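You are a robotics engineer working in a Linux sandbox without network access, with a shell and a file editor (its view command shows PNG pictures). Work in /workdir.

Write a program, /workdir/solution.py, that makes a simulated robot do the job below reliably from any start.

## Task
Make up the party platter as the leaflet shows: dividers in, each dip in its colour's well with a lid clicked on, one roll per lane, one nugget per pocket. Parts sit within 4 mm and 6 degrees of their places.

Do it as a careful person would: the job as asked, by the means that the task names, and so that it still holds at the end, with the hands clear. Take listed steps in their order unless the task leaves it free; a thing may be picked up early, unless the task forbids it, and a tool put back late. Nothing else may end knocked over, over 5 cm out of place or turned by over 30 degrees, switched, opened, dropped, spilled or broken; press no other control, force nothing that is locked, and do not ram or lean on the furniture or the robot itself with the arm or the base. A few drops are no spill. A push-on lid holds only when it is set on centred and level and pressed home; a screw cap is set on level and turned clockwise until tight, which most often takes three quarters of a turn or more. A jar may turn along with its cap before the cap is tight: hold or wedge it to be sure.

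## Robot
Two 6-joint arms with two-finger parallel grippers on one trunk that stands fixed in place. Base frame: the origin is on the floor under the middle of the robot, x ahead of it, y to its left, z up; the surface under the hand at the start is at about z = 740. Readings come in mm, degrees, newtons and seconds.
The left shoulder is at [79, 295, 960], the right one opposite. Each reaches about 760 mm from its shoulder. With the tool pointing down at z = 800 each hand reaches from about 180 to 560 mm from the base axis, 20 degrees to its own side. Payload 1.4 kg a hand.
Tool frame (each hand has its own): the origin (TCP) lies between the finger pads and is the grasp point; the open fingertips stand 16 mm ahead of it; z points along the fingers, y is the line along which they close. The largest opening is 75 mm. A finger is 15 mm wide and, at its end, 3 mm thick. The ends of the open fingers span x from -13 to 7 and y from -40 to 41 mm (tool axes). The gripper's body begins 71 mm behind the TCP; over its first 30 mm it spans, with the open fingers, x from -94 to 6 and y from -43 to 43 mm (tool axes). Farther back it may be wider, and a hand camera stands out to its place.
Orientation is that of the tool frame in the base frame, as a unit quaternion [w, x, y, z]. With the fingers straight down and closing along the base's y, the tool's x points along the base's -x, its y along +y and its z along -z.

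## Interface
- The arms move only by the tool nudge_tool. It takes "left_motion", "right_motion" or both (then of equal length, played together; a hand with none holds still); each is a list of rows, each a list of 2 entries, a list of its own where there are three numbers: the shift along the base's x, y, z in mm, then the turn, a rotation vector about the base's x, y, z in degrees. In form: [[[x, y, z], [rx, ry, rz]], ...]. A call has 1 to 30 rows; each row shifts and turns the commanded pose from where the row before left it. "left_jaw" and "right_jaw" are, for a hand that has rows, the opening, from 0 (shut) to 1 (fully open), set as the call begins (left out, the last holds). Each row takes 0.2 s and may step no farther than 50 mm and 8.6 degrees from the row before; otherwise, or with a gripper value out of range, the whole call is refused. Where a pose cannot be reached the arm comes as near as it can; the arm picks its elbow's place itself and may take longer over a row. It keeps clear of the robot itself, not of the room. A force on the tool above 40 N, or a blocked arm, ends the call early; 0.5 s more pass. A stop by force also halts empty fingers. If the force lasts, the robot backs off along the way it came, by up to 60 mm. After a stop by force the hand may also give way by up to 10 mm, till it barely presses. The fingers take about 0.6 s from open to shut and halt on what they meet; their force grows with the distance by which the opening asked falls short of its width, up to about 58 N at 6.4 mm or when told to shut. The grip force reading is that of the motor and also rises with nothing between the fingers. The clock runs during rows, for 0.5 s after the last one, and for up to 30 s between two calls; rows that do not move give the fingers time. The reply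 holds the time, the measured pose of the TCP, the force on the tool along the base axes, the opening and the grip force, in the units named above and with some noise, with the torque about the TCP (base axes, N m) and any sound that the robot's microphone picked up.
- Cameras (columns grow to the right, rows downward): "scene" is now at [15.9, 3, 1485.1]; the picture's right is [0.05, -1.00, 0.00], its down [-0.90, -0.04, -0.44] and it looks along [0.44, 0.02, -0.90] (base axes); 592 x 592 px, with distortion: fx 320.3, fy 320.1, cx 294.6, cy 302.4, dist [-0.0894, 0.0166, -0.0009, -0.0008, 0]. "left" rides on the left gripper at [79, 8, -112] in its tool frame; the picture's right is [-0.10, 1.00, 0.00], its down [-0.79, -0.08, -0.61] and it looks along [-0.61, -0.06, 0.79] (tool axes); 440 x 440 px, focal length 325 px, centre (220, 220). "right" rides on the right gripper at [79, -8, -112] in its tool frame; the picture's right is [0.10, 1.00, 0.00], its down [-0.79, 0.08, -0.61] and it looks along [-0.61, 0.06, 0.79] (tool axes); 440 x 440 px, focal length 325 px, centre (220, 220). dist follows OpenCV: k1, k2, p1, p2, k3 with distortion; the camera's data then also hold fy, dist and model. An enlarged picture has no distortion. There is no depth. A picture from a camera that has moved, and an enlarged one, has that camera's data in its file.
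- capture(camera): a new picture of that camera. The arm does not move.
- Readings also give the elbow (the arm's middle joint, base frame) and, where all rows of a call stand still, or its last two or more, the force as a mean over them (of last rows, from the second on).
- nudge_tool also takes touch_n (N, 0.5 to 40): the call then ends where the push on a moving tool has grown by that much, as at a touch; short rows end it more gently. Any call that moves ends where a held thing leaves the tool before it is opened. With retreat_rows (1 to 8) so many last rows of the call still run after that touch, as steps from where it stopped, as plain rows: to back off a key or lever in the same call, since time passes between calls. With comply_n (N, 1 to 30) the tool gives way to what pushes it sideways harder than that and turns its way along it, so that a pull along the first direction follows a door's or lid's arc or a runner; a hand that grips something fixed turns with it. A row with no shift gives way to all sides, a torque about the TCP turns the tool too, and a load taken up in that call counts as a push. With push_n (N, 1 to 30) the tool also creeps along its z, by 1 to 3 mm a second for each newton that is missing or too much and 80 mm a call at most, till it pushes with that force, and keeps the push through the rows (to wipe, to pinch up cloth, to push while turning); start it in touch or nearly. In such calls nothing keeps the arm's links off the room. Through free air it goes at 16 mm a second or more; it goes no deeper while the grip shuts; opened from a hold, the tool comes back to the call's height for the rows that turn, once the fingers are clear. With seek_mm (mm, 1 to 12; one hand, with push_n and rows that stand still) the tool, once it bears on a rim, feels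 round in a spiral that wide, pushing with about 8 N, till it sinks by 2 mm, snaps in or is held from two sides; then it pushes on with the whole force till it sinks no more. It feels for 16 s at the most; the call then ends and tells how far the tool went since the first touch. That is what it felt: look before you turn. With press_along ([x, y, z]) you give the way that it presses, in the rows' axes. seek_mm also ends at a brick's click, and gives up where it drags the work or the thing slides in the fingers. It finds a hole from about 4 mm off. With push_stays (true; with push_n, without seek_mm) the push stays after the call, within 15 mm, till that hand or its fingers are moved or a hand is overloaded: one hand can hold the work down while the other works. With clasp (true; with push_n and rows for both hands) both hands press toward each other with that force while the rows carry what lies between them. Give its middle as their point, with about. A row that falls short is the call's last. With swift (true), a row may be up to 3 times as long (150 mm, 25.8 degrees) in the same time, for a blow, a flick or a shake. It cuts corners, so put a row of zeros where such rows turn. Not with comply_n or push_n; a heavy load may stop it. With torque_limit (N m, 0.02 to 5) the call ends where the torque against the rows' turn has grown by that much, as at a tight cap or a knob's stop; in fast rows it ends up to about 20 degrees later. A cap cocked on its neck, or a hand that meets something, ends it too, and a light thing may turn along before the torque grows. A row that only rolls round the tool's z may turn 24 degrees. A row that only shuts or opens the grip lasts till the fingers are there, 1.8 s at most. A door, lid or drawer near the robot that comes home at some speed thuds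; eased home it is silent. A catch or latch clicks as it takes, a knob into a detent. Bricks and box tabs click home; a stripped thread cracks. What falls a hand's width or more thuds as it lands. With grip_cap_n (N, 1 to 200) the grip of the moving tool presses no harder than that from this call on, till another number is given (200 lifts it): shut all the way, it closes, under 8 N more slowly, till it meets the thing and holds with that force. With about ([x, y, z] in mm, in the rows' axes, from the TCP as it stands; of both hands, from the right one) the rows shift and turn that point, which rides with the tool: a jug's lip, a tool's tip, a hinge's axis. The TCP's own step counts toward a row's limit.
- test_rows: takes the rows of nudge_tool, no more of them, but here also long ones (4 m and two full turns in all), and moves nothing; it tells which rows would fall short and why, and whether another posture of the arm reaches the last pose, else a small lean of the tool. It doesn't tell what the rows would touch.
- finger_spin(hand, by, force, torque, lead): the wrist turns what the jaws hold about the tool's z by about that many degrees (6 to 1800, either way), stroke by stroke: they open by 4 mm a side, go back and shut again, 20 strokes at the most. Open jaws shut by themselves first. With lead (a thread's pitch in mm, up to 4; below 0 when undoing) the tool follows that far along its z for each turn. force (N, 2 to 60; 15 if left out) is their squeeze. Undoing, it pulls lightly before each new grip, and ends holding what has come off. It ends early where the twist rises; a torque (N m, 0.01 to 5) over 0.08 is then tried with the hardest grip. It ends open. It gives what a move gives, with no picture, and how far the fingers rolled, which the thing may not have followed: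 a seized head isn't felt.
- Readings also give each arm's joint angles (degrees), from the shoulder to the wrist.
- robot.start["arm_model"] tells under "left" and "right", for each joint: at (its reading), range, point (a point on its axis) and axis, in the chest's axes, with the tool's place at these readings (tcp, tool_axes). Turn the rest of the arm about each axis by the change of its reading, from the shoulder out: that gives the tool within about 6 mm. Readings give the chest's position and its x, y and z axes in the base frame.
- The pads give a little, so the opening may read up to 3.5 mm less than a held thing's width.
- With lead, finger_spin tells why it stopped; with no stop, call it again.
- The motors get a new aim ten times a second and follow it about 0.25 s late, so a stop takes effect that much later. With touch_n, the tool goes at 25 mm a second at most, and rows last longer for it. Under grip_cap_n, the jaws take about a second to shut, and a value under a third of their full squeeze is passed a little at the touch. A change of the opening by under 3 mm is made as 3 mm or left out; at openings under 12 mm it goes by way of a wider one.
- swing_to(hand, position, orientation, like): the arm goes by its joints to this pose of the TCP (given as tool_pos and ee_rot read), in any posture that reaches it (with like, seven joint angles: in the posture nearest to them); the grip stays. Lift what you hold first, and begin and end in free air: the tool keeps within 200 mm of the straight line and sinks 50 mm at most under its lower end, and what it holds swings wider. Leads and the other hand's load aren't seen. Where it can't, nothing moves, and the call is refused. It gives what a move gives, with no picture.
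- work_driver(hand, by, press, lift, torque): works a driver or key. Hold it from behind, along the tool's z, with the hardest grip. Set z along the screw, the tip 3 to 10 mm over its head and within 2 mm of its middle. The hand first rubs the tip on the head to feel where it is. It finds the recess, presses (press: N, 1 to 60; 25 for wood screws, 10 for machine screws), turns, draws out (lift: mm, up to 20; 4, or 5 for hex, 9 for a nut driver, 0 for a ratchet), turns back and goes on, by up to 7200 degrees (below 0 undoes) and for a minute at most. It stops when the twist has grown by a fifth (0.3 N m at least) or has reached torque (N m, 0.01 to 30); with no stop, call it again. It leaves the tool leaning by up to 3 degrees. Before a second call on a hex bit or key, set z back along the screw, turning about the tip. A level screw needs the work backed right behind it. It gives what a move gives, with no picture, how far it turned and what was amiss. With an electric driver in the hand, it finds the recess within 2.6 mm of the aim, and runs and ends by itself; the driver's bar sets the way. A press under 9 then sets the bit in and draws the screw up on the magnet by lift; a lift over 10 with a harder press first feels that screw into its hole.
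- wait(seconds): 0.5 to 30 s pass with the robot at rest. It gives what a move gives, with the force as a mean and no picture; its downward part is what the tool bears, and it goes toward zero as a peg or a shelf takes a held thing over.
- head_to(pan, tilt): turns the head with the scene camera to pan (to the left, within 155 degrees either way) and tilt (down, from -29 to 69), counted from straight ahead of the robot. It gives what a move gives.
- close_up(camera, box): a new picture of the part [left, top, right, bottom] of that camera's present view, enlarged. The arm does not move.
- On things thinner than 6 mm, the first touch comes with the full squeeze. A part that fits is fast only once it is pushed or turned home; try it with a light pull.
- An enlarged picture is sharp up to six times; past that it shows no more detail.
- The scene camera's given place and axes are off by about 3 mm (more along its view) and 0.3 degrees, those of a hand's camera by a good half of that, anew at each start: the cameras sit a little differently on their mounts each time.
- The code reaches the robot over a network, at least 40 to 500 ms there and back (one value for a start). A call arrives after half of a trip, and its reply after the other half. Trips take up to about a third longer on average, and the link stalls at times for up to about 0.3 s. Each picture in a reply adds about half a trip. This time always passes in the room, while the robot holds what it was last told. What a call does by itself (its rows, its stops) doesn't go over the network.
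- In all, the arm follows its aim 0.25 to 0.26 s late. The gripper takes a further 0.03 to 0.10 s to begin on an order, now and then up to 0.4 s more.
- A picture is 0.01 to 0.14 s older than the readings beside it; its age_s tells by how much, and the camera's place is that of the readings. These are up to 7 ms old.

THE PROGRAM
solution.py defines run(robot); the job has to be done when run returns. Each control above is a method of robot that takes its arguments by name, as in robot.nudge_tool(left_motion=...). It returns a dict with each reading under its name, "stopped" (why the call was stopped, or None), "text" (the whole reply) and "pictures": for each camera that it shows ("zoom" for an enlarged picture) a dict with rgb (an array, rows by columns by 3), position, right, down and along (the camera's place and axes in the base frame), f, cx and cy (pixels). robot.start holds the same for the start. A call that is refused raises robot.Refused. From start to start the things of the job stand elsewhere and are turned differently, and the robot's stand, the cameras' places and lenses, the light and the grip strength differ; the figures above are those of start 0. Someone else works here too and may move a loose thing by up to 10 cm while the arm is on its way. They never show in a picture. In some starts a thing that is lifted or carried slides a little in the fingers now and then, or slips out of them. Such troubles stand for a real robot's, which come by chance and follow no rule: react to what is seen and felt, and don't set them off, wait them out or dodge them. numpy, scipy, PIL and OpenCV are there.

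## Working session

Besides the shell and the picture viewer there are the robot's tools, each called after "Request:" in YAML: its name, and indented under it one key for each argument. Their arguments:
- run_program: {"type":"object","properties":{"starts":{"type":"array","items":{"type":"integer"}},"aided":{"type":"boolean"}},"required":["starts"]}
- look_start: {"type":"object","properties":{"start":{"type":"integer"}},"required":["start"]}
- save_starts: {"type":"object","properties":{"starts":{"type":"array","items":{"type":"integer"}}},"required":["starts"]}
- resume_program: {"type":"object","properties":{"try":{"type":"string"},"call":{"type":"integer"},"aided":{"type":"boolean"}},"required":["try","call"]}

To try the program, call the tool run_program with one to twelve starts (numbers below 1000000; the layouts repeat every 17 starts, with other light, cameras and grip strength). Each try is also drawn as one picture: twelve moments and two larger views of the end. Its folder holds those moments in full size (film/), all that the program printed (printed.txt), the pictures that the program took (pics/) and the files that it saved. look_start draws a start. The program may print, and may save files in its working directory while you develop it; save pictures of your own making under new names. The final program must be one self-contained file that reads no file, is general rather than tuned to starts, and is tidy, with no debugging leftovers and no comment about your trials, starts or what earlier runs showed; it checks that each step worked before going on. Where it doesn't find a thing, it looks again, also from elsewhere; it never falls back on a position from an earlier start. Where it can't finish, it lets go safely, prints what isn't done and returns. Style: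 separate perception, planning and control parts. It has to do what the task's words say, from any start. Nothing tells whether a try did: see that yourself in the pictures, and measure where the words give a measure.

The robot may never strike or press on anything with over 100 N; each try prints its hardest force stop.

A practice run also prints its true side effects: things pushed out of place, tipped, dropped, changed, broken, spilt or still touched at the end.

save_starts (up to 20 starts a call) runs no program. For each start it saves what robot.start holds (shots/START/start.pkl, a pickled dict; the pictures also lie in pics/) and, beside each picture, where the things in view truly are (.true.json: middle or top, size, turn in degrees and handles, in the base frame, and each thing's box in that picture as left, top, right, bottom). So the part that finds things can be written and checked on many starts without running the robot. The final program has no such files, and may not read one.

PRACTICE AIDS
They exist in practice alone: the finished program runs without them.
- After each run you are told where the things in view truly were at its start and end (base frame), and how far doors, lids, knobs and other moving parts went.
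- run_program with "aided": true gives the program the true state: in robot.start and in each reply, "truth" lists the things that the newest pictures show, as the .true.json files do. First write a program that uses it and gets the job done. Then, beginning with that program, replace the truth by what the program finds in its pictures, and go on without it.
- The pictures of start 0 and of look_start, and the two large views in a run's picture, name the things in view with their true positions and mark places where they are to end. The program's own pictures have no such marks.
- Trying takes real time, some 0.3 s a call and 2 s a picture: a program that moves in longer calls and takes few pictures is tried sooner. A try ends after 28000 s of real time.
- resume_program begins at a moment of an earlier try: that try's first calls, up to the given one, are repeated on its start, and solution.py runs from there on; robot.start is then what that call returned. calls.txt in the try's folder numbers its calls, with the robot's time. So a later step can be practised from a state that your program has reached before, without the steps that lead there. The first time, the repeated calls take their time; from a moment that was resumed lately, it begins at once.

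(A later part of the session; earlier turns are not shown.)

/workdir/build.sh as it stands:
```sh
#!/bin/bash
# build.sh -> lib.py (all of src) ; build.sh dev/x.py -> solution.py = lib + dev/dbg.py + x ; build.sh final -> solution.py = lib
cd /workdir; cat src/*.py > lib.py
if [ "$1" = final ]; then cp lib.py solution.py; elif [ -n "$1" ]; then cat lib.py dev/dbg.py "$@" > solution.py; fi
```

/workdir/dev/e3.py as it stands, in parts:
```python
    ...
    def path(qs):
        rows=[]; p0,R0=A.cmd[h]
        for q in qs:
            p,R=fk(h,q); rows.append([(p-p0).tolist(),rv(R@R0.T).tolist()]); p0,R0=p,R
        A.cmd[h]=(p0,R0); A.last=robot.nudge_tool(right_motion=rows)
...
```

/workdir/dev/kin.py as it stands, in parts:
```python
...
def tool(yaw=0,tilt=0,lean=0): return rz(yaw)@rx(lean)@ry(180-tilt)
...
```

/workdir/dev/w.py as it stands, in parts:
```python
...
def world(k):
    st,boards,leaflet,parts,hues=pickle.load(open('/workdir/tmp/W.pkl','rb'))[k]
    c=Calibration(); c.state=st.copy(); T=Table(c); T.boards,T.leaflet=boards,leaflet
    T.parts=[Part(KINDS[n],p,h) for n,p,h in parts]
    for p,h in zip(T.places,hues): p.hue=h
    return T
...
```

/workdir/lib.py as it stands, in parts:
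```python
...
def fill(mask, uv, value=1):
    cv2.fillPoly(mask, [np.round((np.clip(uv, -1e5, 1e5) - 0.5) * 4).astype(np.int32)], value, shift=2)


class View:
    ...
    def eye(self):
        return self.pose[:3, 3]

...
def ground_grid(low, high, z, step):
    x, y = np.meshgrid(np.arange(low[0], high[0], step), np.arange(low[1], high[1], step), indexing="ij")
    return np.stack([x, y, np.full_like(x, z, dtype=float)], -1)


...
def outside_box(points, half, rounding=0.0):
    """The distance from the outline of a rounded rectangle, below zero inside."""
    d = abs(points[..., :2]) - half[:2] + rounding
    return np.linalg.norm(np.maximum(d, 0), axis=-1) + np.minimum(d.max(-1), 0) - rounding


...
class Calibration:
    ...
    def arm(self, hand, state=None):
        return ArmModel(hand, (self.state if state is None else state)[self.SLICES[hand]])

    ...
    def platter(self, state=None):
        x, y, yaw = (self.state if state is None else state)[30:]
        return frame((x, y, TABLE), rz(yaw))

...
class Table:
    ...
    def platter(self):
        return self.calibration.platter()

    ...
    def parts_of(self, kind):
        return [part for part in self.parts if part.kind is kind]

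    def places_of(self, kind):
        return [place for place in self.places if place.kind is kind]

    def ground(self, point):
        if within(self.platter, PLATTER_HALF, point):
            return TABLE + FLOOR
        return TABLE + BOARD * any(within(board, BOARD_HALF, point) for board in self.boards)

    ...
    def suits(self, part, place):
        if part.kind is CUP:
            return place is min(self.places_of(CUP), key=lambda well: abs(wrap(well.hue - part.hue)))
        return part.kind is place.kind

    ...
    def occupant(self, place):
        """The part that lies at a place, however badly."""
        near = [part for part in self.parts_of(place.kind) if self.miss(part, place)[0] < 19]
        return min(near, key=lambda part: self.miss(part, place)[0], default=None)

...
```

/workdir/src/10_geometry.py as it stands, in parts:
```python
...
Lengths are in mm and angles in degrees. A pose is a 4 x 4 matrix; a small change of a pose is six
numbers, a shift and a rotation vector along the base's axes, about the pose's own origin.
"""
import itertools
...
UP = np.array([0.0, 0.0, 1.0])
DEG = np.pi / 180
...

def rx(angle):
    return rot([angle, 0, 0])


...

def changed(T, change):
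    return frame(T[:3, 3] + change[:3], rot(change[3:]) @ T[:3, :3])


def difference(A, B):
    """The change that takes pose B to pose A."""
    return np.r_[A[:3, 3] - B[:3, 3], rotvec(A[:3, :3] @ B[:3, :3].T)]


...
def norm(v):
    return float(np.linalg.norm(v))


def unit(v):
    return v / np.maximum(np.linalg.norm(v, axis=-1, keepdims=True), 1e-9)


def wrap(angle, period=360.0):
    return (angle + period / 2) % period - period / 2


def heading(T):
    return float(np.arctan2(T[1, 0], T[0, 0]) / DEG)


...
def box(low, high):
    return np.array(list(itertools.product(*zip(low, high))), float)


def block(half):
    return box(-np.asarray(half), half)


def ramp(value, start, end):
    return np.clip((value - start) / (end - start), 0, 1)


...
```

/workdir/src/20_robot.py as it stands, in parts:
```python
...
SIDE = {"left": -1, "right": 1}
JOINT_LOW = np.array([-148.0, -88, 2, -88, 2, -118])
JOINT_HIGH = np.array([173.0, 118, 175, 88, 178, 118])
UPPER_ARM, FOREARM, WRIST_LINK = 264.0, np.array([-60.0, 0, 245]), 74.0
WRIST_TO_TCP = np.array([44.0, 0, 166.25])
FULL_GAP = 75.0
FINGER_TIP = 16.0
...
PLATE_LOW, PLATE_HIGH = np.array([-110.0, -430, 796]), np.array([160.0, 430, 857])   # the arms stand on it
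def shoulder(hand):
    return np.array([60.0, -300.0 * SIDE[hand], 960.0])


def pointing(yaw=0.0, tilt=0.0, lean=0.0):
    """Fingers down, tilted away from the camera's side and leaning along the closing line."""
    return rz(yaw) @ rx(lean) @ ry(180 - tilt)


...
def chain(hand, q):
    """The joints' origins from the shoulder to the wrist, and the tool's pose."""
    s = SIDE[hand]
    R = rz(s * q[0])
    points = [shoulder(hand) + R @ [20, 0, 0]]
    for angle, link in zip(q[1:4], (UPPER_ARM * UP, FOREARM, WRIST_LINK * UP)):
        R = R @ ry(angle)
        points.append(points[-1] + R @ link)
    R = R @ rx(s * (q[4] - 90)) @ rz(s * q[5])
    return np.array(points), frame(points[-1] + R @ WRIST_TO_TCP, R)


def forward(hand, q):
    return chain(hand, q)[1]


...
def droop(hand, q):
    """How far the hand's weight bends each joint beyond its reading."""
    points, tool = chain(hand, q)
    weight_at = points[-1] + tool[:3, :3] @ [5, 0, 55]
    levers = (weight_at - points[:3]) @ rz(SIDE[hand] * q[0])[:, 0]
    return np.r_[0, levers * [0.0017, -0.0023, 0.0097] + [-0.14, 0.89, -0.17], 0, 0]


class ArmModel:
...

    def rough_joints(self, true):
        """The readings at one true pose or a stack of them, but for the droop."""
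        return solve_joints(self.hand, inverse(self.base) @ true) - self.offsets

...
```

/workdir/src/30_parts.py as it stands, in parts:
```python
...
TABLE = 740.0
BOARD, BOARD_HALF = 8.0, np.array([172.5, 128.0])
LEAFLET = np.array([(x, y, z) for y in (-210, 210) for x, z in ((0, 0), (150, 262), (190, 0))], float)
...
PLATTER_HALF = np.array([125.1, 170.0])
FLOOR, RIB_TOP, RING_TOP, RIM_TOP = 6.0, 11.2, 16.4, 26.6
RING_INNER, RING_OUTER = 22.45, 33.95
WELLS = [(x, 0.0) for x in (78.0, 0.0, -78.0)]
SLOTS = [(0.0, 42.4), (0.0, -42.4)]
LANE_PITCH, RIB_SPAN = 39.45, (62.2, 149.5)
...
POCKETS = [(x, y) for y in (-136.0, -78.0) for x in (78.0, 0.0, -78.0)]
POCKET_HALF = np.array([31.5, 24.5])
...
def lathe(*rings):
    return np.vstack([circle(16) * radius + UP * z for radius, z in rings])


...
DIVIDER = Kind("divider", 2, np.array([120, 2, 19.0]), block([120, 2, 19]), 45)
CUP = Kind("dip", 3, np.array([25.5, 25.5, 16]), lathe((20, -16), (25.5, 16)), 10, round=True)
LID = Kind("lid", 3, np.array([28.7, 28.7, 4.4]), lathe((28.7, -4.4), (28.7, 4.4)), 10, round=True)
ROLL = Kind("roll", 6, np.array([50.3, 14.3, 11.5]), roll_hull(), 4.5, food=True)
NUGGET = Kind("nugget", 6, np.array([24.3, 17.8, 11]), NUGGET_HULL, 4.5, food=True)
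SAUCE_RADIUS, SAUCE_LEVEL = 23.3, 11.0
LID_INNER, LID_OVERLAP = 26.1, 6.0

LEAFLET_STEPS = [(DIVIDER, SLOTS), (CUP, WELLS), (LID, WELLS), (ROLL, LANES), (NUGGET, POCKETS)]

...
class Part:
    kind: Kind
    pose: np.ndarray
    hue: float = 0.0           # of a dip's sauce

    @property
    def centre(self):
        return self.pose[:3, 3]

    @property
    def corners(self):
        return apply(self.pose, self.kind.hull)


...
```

View /workdir/tmp/worlds.png

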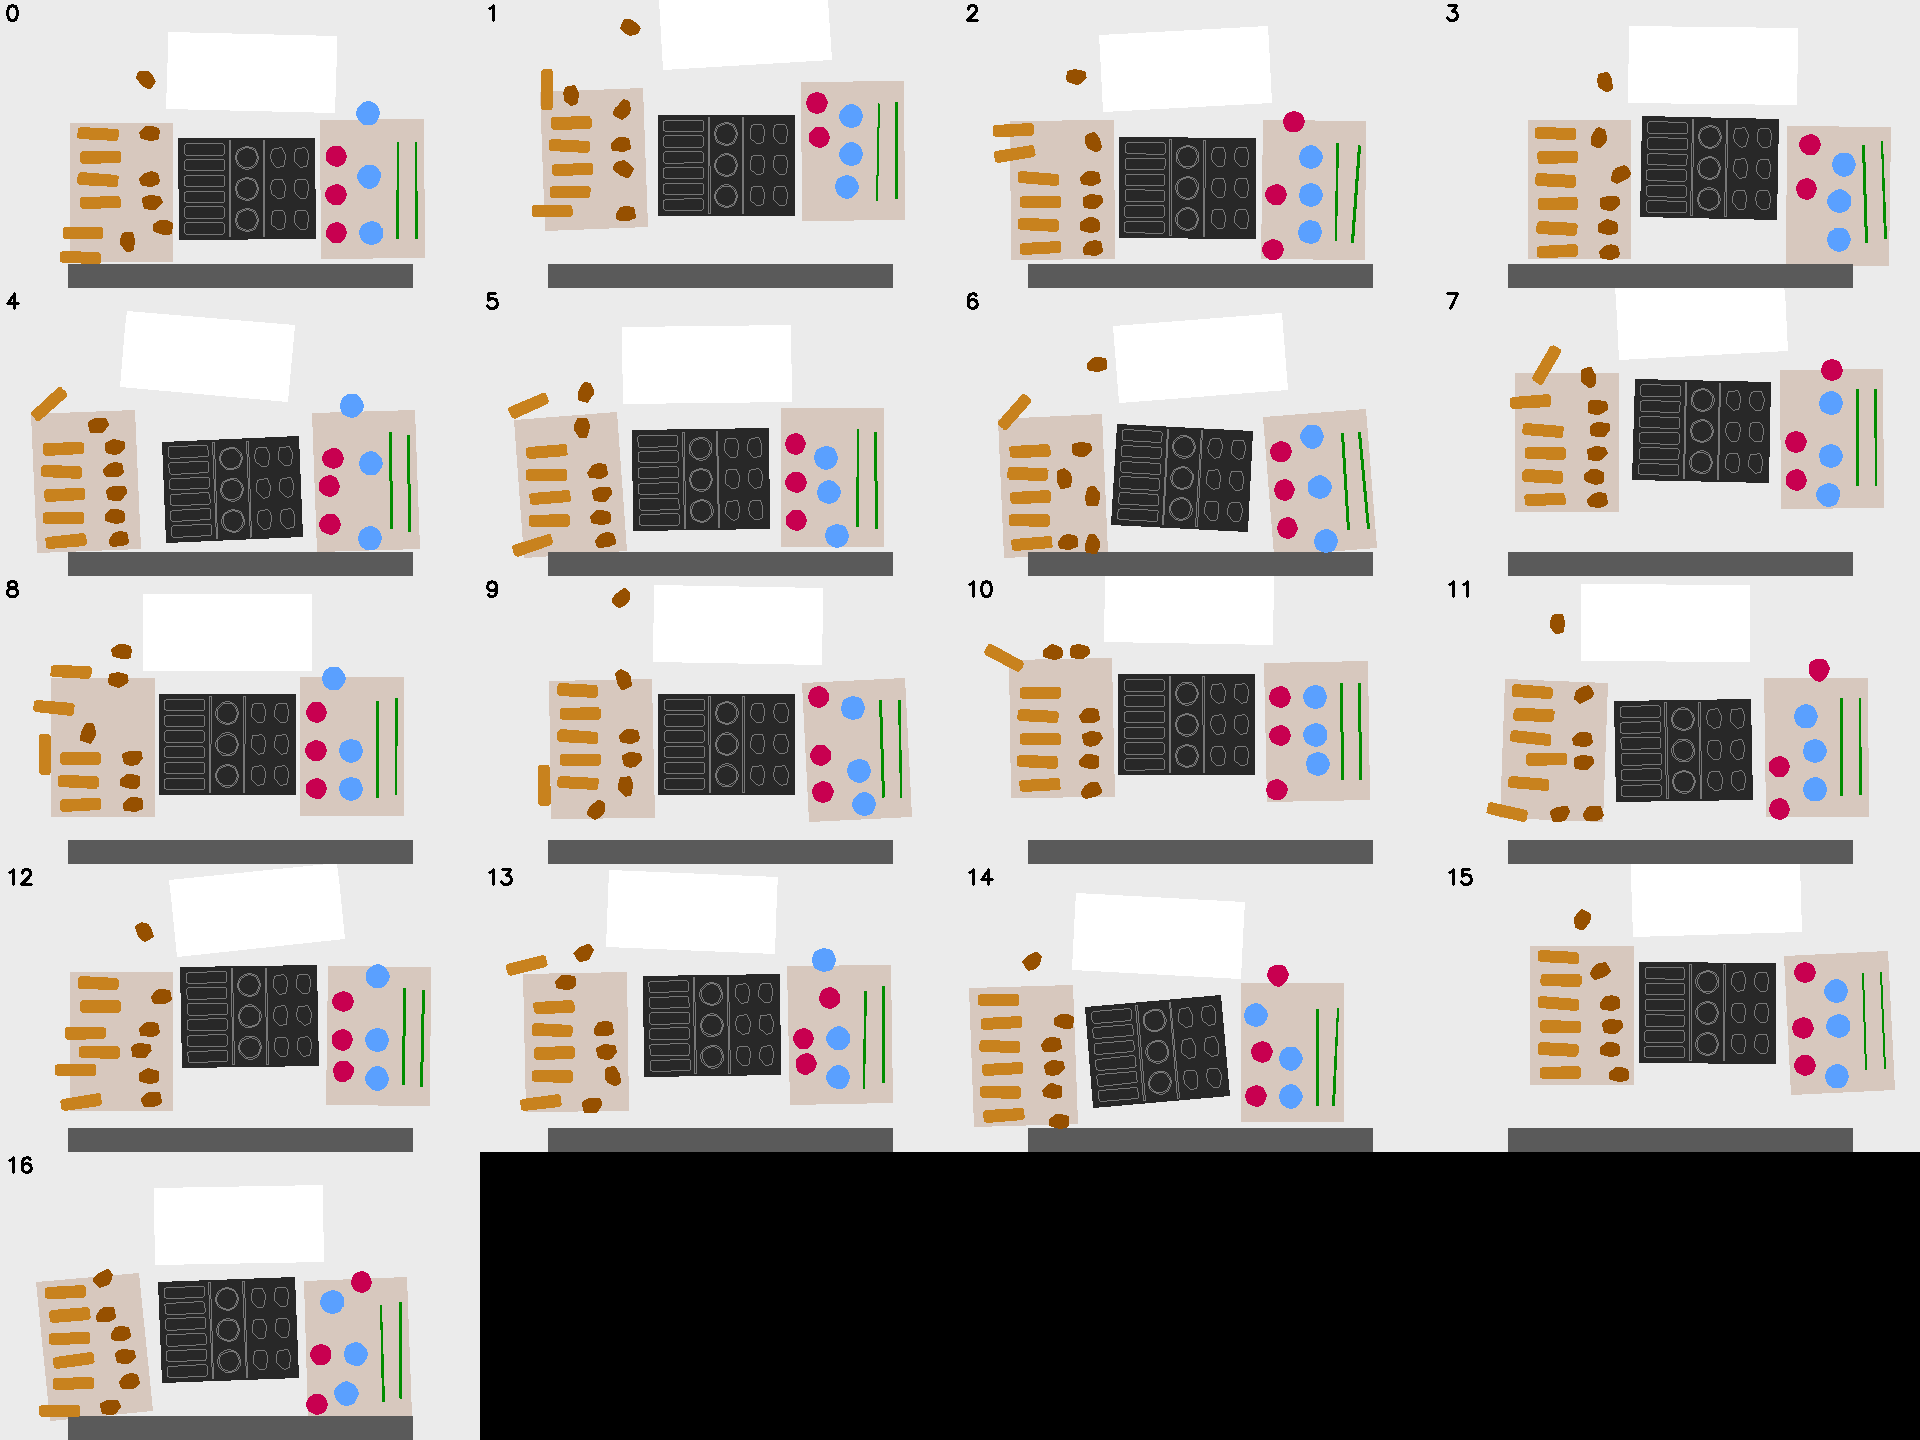

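```bash
cd /workdir && python3 - <<'E'
import re
p='src/10_geometry.py'; s=open(p).read()
a=s.index('def rx(angle)'); b=s.index('def changed(T')
s=s[:a]+'''def about_axis(axis, angle):
    angle = np.asarray(angle, float) * DEG
    i, j = (axis + 1) % 3, (axis + 2) % 3
    R = np.zeros(angle.shape + (3, 3))
    R[..., axis, axis] = 1
    R[..., i, i] = R[..., j, j] = np.cos(angle)
    R[..., j, i], R[..., i, j] = np.sin(angle), -np.sin(angle)
    return R


def rx(angle):
    return about_axis(0, angle)


def ry(angle):
    return about_axis(1, angle)


def rz(angle):
    return about_axis(2, angle)


def frame(position=(0, 0, 0), R=np.eye(3)):
    T = np.zeros(np.broadcast_shapes(np.shape(position)[:-1], R.shape[:-2]) + (4, 4))
    T[..., :3, :3], T[..., :3, 3], T[..., 3, 3] = R, position, 1
    return T


def inverse(T):
    return frame(-T[:3, :3].T @ T[:3, 3], T[:3, :3].T)


def apply(T, points):
    points = np.asarray(points, float) @ np.swapaxes(T[..., :3, :3], -1, -2)
    return points + (T[:3, 3] if T.ndim == 2 else T[..., None, :3, 3])


def shifted(T, shift):
    return frame(T[..., :3, 3] + shift, T[..., :3, :3])


'''+s[b:]
s=s.replace('''def ramp(value''','''def combinations(*choices):
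    """Every way to take one of each list, as one array for each list."""
    return np.array(list(itertools.product(*choices)), float).T


def ramp(value''')
s=s.replace('''numbers, a shift and a rotation vector along the base's axes, about the pose's own origin.
''','''numbers, a shift and a rotation vector along the base's axes, about the pose's own origin. Most
functions of a pose also take a stack of poses.
''')
open(p,'w').write(s)
p='src/20_robot.py'; s=open(p).read()
a=s.index('    s = SIDE[hand]\n    R = rz(s * q[0])'); b=s.index('def forward')
s=s[:a]+'''    s, q = SIDE[hand], np.moveaxis(q, -1, 0)
    R = rz(s * q[0])
    points = [shoulder(hand) + R @ [20, 0, 0]]
    for angle, link in zip(q[1:4], (UPPER_ARM * UP, FOREARM, WRIST_LINK * UP)):
        R = R @ ry(angle)
        points.append(points[-1] + R @ link)
    R = R @ rx(s * (q[4] - 90)) @ rz(s * q[5])
    return np.array(points), frame(points[-1] + R @ WRIST_TO_TCP, R)


'''+s[b:]
s=s.replace('''    def rough_joints(self, true):
        """The readings at one true pose or a stack of them, but for the droop."""
''','''    def rough_pose(self, q):
        return self.base @ forward(self.hand, q + self.offsets)

    def rough_joints(self, true):
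        """The readings at a true pose, but for the droop."""
''')
open(p,'w').write(s)
E
cat > src/70_room.py <<'E'
# ======================================================================================
# Planning: where a hand fits
# ======================================================================================

CARRY_HEIGHT = TABLE + 60      # above everything that lies on the table


def surface(low, high, step):
    """Points on the faces of a box."""
    axes = [np.linspace(a, b, int((b - a) / step) + 2) for a, b in zip(low, high)]
    points = combinations(*axes).T
    return points[((points == low) | (points == high)).any(1)]


def finger_points(shut, opened):
    """Points on both fingers, from the pads at one opening to the backs at a wider one."""
    points = []
    for z in (16, 13, 9, 4, -2, -9, -17, -26, -38, -52, -66):
        back = np.interp(z, (-70, -25, 2, 14, 16), (-70, -42, -16, -7, -4))
        front = np.interp(z, (11, 16), (8, 5))
        thickness = np.interp(z, (-66, -53, -30, -5, 11, 16), (24, 22, 13, 4.6, 3, 2))
        xs = np.linspace(back, front, 5)
        points += [(x, side * y, z) for x in xs for side in (-1, 1) for y in (shut / 2 + 1, opened / 2 + thickness)]
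    return np.array(points)


CAMERA_POINTS = np.vstack([lathe((15, -21), (26, -5), (24, 12)), [(0, 0, -26)]])[:, ::-1] * [-1, 1, 1] + [86, 0, -129]
BODY_POINTS = np.vstack([surface((-98, -52, -104), (10, 52, -68), 14), CAMERA_POINTS,
                         lathe((38, -125), (55, -150), (75, -175), (70, -220)) - [WRIST_TO_TCP[0], 0, 0]])


def hand_points(shut, opened):
    return np.vstack([finger_points(shut, opened), BODY_POINTS])


def guarded_points(gap):
    """The edges of the boxes around a hand that the robot keeps clear of its own body."""
    boxes = [((-9, 7), gap / 2 + 3.3, (-20, 16)), ((-52, 6.5), gap / 2 + 13.8, (-51, -22)),
             ((-85, 6), gap / 2 + 24, (-68, -51)), ((-94, 6), 43, (-101, -71))]
    edges = [combinations(xs, (-y, y), np.linspace(*zs, 7)).T for xs, y, zs in boxes]
    return np.vstack(edges + [CAMERA_POINTS])


def strain(model, tools, gap):
    """How awkward some tool poses are for an arm; infinite where it cannot take them."""
    q = model.rough_joints(tools)
    slack = np.nan_to_num(np.minimum(q - JOINT_LOW, JOINT_HIGH - q), nan=-1)
    cost = np.where(slack.min(-1) > 0, (ramp(slack, 14, 0) ** 2).sum(-1), np.inf)
    near = np.isfinite(cost) & (tools[..., 0, 3] < PLATE_HIGH[0] + 200)
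    points = apply(forward(model.hand, q[near]), guarded_points(gap))
    from_plate = np.linalg.norm(np.maximum(np.maximum(PLATE_LOW - points, points - PLATE_HIGH), 0), axis=-1)
    from_arm = np.linalg.norm((points - shoulder(model.hand))[..., :2], axis=-1) - 62
    room = np.minimum(from_plate, from_arm).min(-1, initial=np.inf)
    cost[near] += np.where(room > 7.5, ramp(room, 20, 7.5) ** 2, np.inf)
    return cost


def platter_relief(points):
    """The platter's height at points of its own frame."""
    x, y = points[..., 0], points[..., 1]
    rim = outside_box(points, PLATTER_HALF)
    low_walls = (abs(wrap(x, LANE_PITCH)) < 1.7) & (y > RIB_SPAN[0]) & (y < RIB_SPAN[1])
    high_walls = abs(abs(y) - SLOTS[0][1]) < 6
    for pocket in POCKETS:
        low_walls |= abs(outside_box(points[..., :2] - pocket, POCKET_HALF)) < 1.7
    for well in WELLS:
        high_walls |= abs(np.hypot(x - well[0], y - well[1]) - (RING_INNER + RING_OUTER) / 2) < 6
    return np.select([rim > 0, rim > -3.2, high_walls, low_walls], [0, RIM_TOP, RING_TOP, RIB_TOP], FLOOR)


class Room:
    """A map of how high things reach, in cells of one mm."""
    LOW, HIGH = np.array([60, -760]), np.array([1000, 760])

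    def __init__(self, table, without=None):
        self.cells = np.full(self.HIGH - self.LOW, TABLE, np.float32)
        self.widened = {}
        for board in table.boards:
            self.add(apply(board, box((*-BOARD_HALF, 0), (*BOARD_HALF, BOARD))))
        for clip in table.clips:
            self.add(apply(clip, CLIP_RAIL))
        self.add_relief(table.platter, block([*PLATTER_HALF, 0]), platter_relief)
        self.add_relief(table.leaflet, LEAFLET, lambda points: np.interp(points[..., 0], *LEAFLET[:3, ::2].T, 0, 0)
                        * (abs(points[..., 1]) < LEAFLET[:, 1].max()))
        for part in table.parts:
            if part is not without:
                self.add(part.corners)

    def window(self, points):
        low, high = (np.clip(v[:2], self.LOW, self.HIGH).astype(int) for v in (points.min(0) - 2, points.max(0) + 3))
        (a, b), (c, d) = low - self.LOW, high - self.LOW
        return self.cells[a:c, b:d], low, high

    def add(self, corners):
        cells, low, _ = self.window(corners)
        if cells.size:
            body = np.zeros(cells.shape, np.float32)
            outline = cv2.convexHull((corners[:, 1::-1] - low[::-1]).astype(np.float32))[:, 0]
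            fill(body, outline, float(corners[:, 2].max()))
            np.maximum(cells, body, out=cells)

    def add_relief(self, pose, corners, relief):
        cells, low, high = self.window(apply(pose, corners))
        points = apply(inverse(pose), ground_grid(low + 0.5, high, TABLE, 1))
        np.maximum(cells, TABLE + relief(points).astype(np.float32), out=cells)

    def height(self, points, margin):
        """The highest thing within a margin of each point."""
        if margin not in self.widened:
            disc = cv2.getStructuringElement(cv2.MORPH_ELLIPSE if margin < 6 else cv2.MORPH_RECT, (2 * margin + 1,) * 2)
            self.widened[margin] = cv2.dilate(self.cells, disc)
        at = (np.clip(points[..., :2], self.LOW, self.HIGH - 1) - self.LOW).astype(int)
        return self.widened[margin][at[..., 0], at[..., 1]]

    def clearance(self, poses, points, margin):
        """How far a body stays above everything, at each of some poses."""
        points = apply(poses, points)
        return (points[..., 2] - self.height(points, margin)).min(-1)


def way_out(tool):
    """The line along which open fingers come and go: as nearly upward as their pads allow."""
    closing = tool[..., :3, 1]
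    return unit(UP - closing * closing[..., 2:])


def hovering(tool, foot):
    """The pose on the way out at which a part's foot has risen to the carrying height."""
    way = way_out(tool)
    return shifted(tool, way * np.maximum(CARRY_HEIGHT - foot, 30) / way[..., 2:])


def route(model, room, start, end, points, gap):
    """Joint angles that lead from one posture to another with the hand's points in free air."""
    ends = model.rough_pose(np.array([start, end]))
    count = int(max(norm(difference(*ends)[:3]) / 22, abs(end - start).max() / 5)) + 3
    t = np.linspace(0, 1, count)[:, None]
    direct = model.rough_pose(start + (end - start) * t)
    lowest = apply(direct, points)[..., 2].min(1, keepdims=True)
    floor, bulge = min(lowest[0, 0], lowest[-1, 0]), np.minimum(1.4 * np.sin(np.pi * t), 1)
    inward = (shoulder(model.hand) + [290, 0, 0] - direct[:, :3, 3]) * [1, 1, 0]
    for rise, pull in ((0, 0), (0, 0.15), (35, 0), (35, 0.3), (90, 0), (90, 0.4), (90, 0.8), (160, 0.8)):
        tools = shifted(direct, UP * np.maximum(floor + rise * bulge - lowest, 0) + pull * bulge * inward)
        if np.isfinite(strain(model, tools[1:-1], gap)).all():
            clearance = room.clearance(tools, points, 12)
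            if clearance.min() >= min(6, clearance[0], clearance[-1]):
                return model.rough_joints(tools)[1:]
    return None


def lookout(model, room, target, yaw, tilt=0.0, distance=280.0):
    """A tool pose, as near to the wish as may be, from which the hand's camera looks at a point."""
    turn, nod, lean, farther = combinations(range(-60, 61, 10), range(-40, 31, 10), (-20, 0, 20), (-0.25, 0, 0.25, 0.5))
    R = pointing(yaw + turn, tilt + nod, lean)
    ahead = model.mount[:3, 3] + np.outer(distance * (1 + farther), model.mount[:3, 2])
    tools = frame(target - (R @ ahead[..., None])[..., 0], R)
    cost = (turn / 30) ** 2 + (nod / 25) ** 2 + (lean / 20) ** 2 + (farther / 0.25) ** 2 + 2 * strain(model, tools, FULL_GAP)
    points = hand_points(FULL_GAP, FULL_GAP)
    cost[(room.clearance(tools, points, 25) < 20) | (apply(tools, points)[..., 2].min(1) < CARRY_HEIGHT)] = np.inf
    return tools[cost.argmin()] if np.isfinite(cost.min()) else None


E
cat > src/75_moves.py <<'E'
# ======================================================================================
# Planning: grips and moves
# ======================================================================================

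class Grips:
    """The ways to hold a kind of part: tool poses in the part's frame, with a cost and a width each.

    The tool's axis passes through the part at `level` above its middle and `along` from it, and
    the fingertips reach `depth` beyond that point.
    """

    def __init__(self, kind, level, depths, yaws, tilts, leans=(0,), alongs=(0,), best_tilt=0):
        yaw, tilt, lean, along, depth = combinations(yaws, tilts, leans, alongs, depths)
        R = pointing(yaw, tilt, lean)
        through = np.c_[along, 0 * along, 0 * along + level]
        self.tools = frame(through + R[:, :, 2] * (depth - FINGER_TIP)[:, None], R)
        self.widths = np.ptp(R[:, :, 1] @ kind.hull.T, axis=1)
        skew = 0 if kind.round else abs(wrap(yaw, 180))
        self.costs = (((tilt - best_tilt) / 25) ** 2 + (lean / 11) ** 2 + (along / (0.35 * kind.half[0])) ** 2
                      + 1.5 * (1 - depth / max(depths)) + np.minimum(skew / 12, 4))


ALL_ROUND = range(0, 360, 15)
GRIPS = {
    DIVIDER: Grips(DIVIDER, 9, (10, 6), (0, 180), range(-20, 41, 5), alongs=range(-60, 61, 15), best_tilt=15),
    CUP: Grips(CUP, 13, (11, 8), ALL_ROUND, range(-20, 36, 5)),
    LID: Grips(LID, 1.5, (4, 3, 2), ALL_ROUND, range(-20, 31, 5)),
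    ROLL: Grips(ROLL, 0, (7, 5, 3), (0, 180), range(-20, 41, 10), (0, *range(-36, 37, 6)), range(-30, 31, 15)),
    NUGGET: Grips(NUGGET, 0, (7, 5, 3), ALL_ROUND, (*range(-30, 31, 10), 36, 42, 46, 50), (-20, -10, 0, 10, 20)),
}

# Each: how much wider than the part the fingers open, the margin around them, and what that costs.
PICK_OPENINGS = ((15, 4, 0.0), (9, 2, 0.7), (5.5, 1, 2.5))
RELEASE_OPENINGS = ((9, 3, 0.0), (5.5, 2, 0.3), (5, 1, 1.5))


@dataclass
class Move:
    """One pick and place."""
    part: Part
    hand: str
    grip: np.ndarray           # the tool in the part's frame
    width: float
    pick_gap: float
    release_gap: float
    goal: np.ndarray           # where the part is let go
    cost: float
    place: Place = None        # none for a stop on the way


def rate_grips(model, room, kind, pose, chosen, openings):
    """For some of a kind's grips: what it costs to use each on a part at a pose, and how wide to open."""
    grips, foot = GRIPS[kind], apply(pose, kind.hull)[:, 2].min()
    tools, widths = pose @ grips.tools[chosen], grips.widths[chosen]
    above = hovering(tools, foot)
    between = [shifted(tools, (above - tools)[:, :3, 3] * share) for share in (0.3, 0.6)]
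    effort = strain(model, tools, widths.max() + 6)
    for stop in (above, *between):
        able = np.isfinite(effort)
        effort[able] = np.maximum(effort[able], strain(model, stop[able], widths.max() + 6))
    costs, gaps = np.full(len(tools), np.inf), np.zeros(len(tools))
    for width, (wider, margin, price) in itertools.product(np.unique(widths.round()), openings):
        left = np.flatnonzero(np.isfinite(effort) & np.isinf(costs) & (widths.round() == width))
        gap = min(max(width + wider, 14), FULL_GAP)
        for stop in (tools, *between):
            left = left[room.clearance(stop[left], hand_points(width, gap), margin) > (1.2 if margin > 1 else 0)]
        costs[left], gaps[left] = effort[left] + price, gap
    return costs, gaps


class Planner:
    """Chooses the next move toward finishing a step of the leaflet."""
    EASY, RELAY = 5.0, 2.0

    def __init__(self, table):
        self.table = table
        self.models = {hand: table.calibration.arm(hand) for hand in SIDE}
        self.rooms = {}

    def room(self, part):
        if part not in self.rooms:
            self.rooms[part] = Room(self.table, without=part)
        return self.rooms[part]

    def direct(self, part, start, goal):
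        """The best single move that takes a part from one pose to another, if there is one."""
        kind, grips, room, best = part.kind, GRIPS[part.kind], self.room(part), None
        turns = range(0, 360, 30) if kind.round else (0, 180)
        for hand, model in self.models.items():
            pick_costs, pick_gaps = rate_grips(model, room, kind, start, slice(None), PICK_OPENINGS)
            pick_costs += grips.costs + part.shunned(hand, start @ grips.tools)
            for turn, drop in itertools.product(turns, (0, 1.5, 3) if kind.food else (0,)):
                chosen = np.flatnonzero(pick_costs < (best.cost if best else np.inf))
                if len(chosen):
                    end = shifted(goal @ frame(R=rz(turn)), UP * drop)
                    costs, gaps = rate_grips(model, room, kind, end, chosen, RELEASE_OPENINGS)
                    costs += pick_costs[chosen] + 0.3 * drop + abs(wrap(heading(end) - heading(start))) / 200
                    k, g = costs.argmin(), chosen[costs.argmin()]
                    if costs[k] < (best.cost if best else np.inf):
                        best = Move(part, hand, grips.tools[g], grips.widths[g], pick_gaps[g], gaps[k], end, costs[k])
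        return best

    def stops(self, part):
        """Free, level spots at which a part can be put down on its way, the handiest first."""
        table, kind, room = self.table, part.kind, self.room(part)
        x, y, yaw = combinations(range(250, 480, 25), range(-450, 460, 25), (0, 90))
        spots = frame(np.c_[x, y, 0 * x], table.platter[:3, :3] @ rz(yaw))
        spots[:, 2, 3] = [table.ground(spot[:3, 3]) + kind.half[2] for spot in spots]
        under = apply(spots, surface(-kind.half * [1, 1, 0], kind.half * [1, 1, 0], 8))
        foot = spots[:, 2:3, 3] - kind.half[2]
        level = (room.height(under, 14) < foot + 1).all(1) & (room.height(under, 0) > foot - 1).all(1)
        spots = spots[level & (abs(foot[:, 0] - TABLE - BOARD) < 1)]
        order = np.linalg.norm(spots[:, :2, 3] - (330, np.sign(part.centre[1]) * 230), axis=1).argsort()
        pockets = [table.goal(place) for place in table.places_of(kind) if kind is NUGGET and not table.occupant(place)]
        return pockets + list(spots[order[:12:2]]) * (kind is not DIVIDER)

    def toward(self, part, place):
        """The first move of the best way to a place, with the cost of the whole way."""
        goal = self.table.goal(place)
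        best = self.direct(part, part.pose, goal)
        if best:
            best.place = place
        for stop in self.stops(part) if not best or best.cost > self.EASY else ():
            first = self.direct(part, part.pose, stop) if norm(stop[:3, 3] - goal[:3, 3]) > 5 else None
            if first and (not best or first.cost + self.RELAY < best.cost):
                second = self.direct(part, stop, goal)
                first.cost += self.RELAY + (second.cost if second else 20 + norm(stop[:3, 3] - goal[:3, 3]) / 50)
                if not best or first.cost < best.cost:
                    best = first
        return best


E
python3 - <<'E'
p='/workdir/src/30_parts.py'; s=open(p).read()
s=s.replace('''LID_INNER, LID_OVERLAP = 26.1, 6.0
''','''LID_INNER, LID_OVERLAP = 26.1, 6.0
CLIP_RAIL = box((-110, -8, -19), (110, 8, -6))     # holds the clips in which a divider stands at first
''')
s=s.replace('''    @property
    def centre(self):''','''    def shunned(self, hand, tools): return 0

    @property
    def centre(self):''')
open(p,'w').write(s)
p='/workdir/src/20_robot.py'; s=open(p).read()
s=s.replace("JOINT_LOW = np.array([-148.0, -88, 2, -88, 2, -118])","JOINT_LOW = np.array([-148.0, -88, 26, -87, 4, -116])").replace("JOINT_HIGH = np.array([173.0, 118, 175, 88, 178, 118])","JOINT_HIGH = np.array([173.0, 118, 170, 87, 176, 116])")
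open(p,'w').write(s)
E
./build.sh; cat > dev/p1.py <<'E'
import sys; sys.path[:0]=['dev']
from w import *
def desc(m):
    R=m.grip[:3,:3]; lean=np.degrees(np.arcsin(R[2,1])); tilt=np.degrees(np.arctan2(-R[2,0],-R[2,2])); yaw=np.degrees(np.arctan2(-R[0,1],R[1,1]))
    return '%s %s(%d,%d)->(%d,%d)%s c%.1f y%d t%d l%d a%d g%d/%d/%d'%(m.hand[0],m.part.kind.name,*m.part.centre[:2],*m.goal[:2,3],'' if m.place else '*',m.cost,round(yaw),round(tilt),round(lean),m.grip[0,3]*(m.part.kind in(ROLL,DIVIDER)),m.width,m.pick_gap,m.release_gap)
if __name__=='__main__':
  for k in map(int,sys.argv[1:]):
    T=world(k); T.clips=[p.pose for p in T.parts_of(DIVIDER)]; print('== layout',k)
    for kind,_ in LEAFLET_STEPS:
        free=T.parts_of(kind)
        for pl in T.places_of(kind):
            for n in range(3):
                t=time.time(); P=Planner(T); ms=[P.direct(p,p.pose,T.goal(pl)) for p in free if T.suits(p,pl)]; ms=[m for m in ms if m]
                m=min(ms,key=lambda m:m.cost,default=None)
                if m: m.place=pl
                if not m or m.cost>P.EASY:
                    ms=[P.toward(p,pl) for p in free if T.suits(p,pl)]; m=min([m for m in ms if m],key=lambda m:m.cost,default=None)
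                if not m: print('   NONE',kind.name,T.goal(pl)[:2,3],[p.centre[:2] for p in free]); break
                print('  ',desc(m),'%.1fs'%(time.time()-t)); m.part.pose=m.goal
                if m.place: free.remove(m.part); break
E
time python3 dev/p1.py 0 9
```

```text
== layout 0
   r divider(345,-439)->(348,26) c0.0 y0 t15 l0 a-1 g4/19/14 0.3s
   r divider(344,-393)->(349,-58) c0.0 y0 t15 l0 a-1 g4/19/14 0.1s
   r dip(239,-239)->(427,-16) c0.0 y90 t0 l0 a0 g51/66/60 0.2s
   r dip(429,-238)->(349,-16) c0.0 y0 t0 l0 a0 g51/66/60 0.2s
   r dip(335,-239)->(271,-16) c0.0 y0 t0 l0 a0 g51/66/60 0.3s
   r lid(379,-322)->(427,-16) c0.0 y0 t0 l0 a0 g57/72/66 0.5s
   r lid(238,-327)->(349,-16) c0.0 y30 t0 l0 a0 g56/72/66 0.4s
   r lid(537,-319)->(271,-16) c0.7 y0 t15 l0 a0 g57/72/66 0.1s
   l roll(428,349)->(447,89) c0.7 y180 t0 l0 a0 g28/43/33 2.0s
   l roll(486,356)->(408,89) c0.7 y180 t0 l0 a0 g28/43/33 1.6s
   l roll(371,356)->(368,89) c1.2 y180 t0 l0 a0 g28/43/33 1.3s
   l roll(315,350)->(329,89) c1.5 y180 t0 l6 a0 g28/43/33 1.0s
   l roll(238,393)->(289,89) c3.5 y180 t0 l0 a0 g28/33/37 0.5s
   NONE roll [ 250.3   89.6] [array([ 176.9,  400.0])]
   r nugget(252,194)->(427,-152) c1.9 y180 t20 l0 a0 g35/51/45 2.9s
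   l nugget(487,227)->(349,-152) c2.0 y180 t20 l0 a0 g35/51/45 2.3s
   l nugget(373,227)->(271,-152) c1.9 y0 t0 l0 a0 g35/51/45 1.8s
   l nugget(314,220)->(427,-94) c2.2 y180 t20 l0 a0 g35/51/41 1.3s
   l nugget(216,281)->(349,-94) c3.6 y15 t-20 l0 a0 g36/52/46 0.8s
   l nugget(623,236)->(350,225)* c5.1 y180 t10 l-10 a0 g36/51/45 5.7s
   l nugget(350,225)->(271,-94) c0.9 y180 t0 l0 a0 g35/51/45 0.6s
== layout 9
   r divider(388,-403)->(400,26) c0.0 y0 t15 l0 a-1 g4/19/14 0.2s
   r divider(388,-449)->(400,-58) c0.6 y0 t15 l0 a-2 g4/19/14 0.1s
   r dip(279,-255)->(478,-15) c0.0 y-75 t-5 l0 a0 g50/66/60 0.2s
   r dip(518,-245)->(400,-15) c0.0 y90 t0 l0 a0 g51/66/60 0.2s
   r dip(373,-250)->(322,-15) c0.0 y0 t0 l0 a0 g51/66/60 0.3s
   r lid(334,-346)->(478,-15) c0.0 y-75 t0 l0 a0 g56/72/66 0.6s
   r lid(250,-359)->(400,-15) c0.0 y0 t0 l0 a0 g57/72/66 0.4s
   r lid(491,-331)->(322,-15) c0.4 y0 t0 l0 a0 g57/72/66 0.2s
   l roll(477,350)->(499,90) c0.7 y180 t0 l0 a0 g28/43/33 2.2s
   l roll(535,356)->(459,90) c0.4 y180 t0 l0 a0 g28/43/37 1.7s
   l roll(419,356)->(420,90) c0.7 y180 t0 l0 a0 g28/43/33 1.3s
   l roll(361,350)->(380,90) c0.9 y180 t0 l0 a0 g28/43/37 1.0s
   l roll(303,356)->(341,90) c1.2 y180 t0 l0 a0 g28/43/33 0.7s
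   l roll(297,440)->(301,90) c1.9 y0 t0 l-6 a0 g28/43/33 0.2s
   r nugget(361,220)->(478,-151) c3.8 y0 t36 l0 a0 g35/51/45 2.9s
   l nugget(563,242)->(400,-151) c2.8 y180 t30 l0 a0 g35/51/45 2.3s
   l nugget(420,228)->(322,-151) c2.0 y0 t10 l0 a0 g35/51/45 1.7s
   l nugget(236,309)->(478,-93) c4.3 y-165 t-20 l0 a0 g36/52/46 1.4s
   l nugget(294,236)->(400,-93) c2.5 y0 t10 l0 a0 g35/51/41 0.8s
   l nugget(765,246)->(325,225)* c13.3 y-165 t50 l10 a0 g37/43/43 3.0s
   l nugget(325,225)->(322,-93) c1.3 y0 t0 l0 a0 g35/51/45 0.7s
real	0m47.028s
user	0m45.795s
sys	0m0.790s
```

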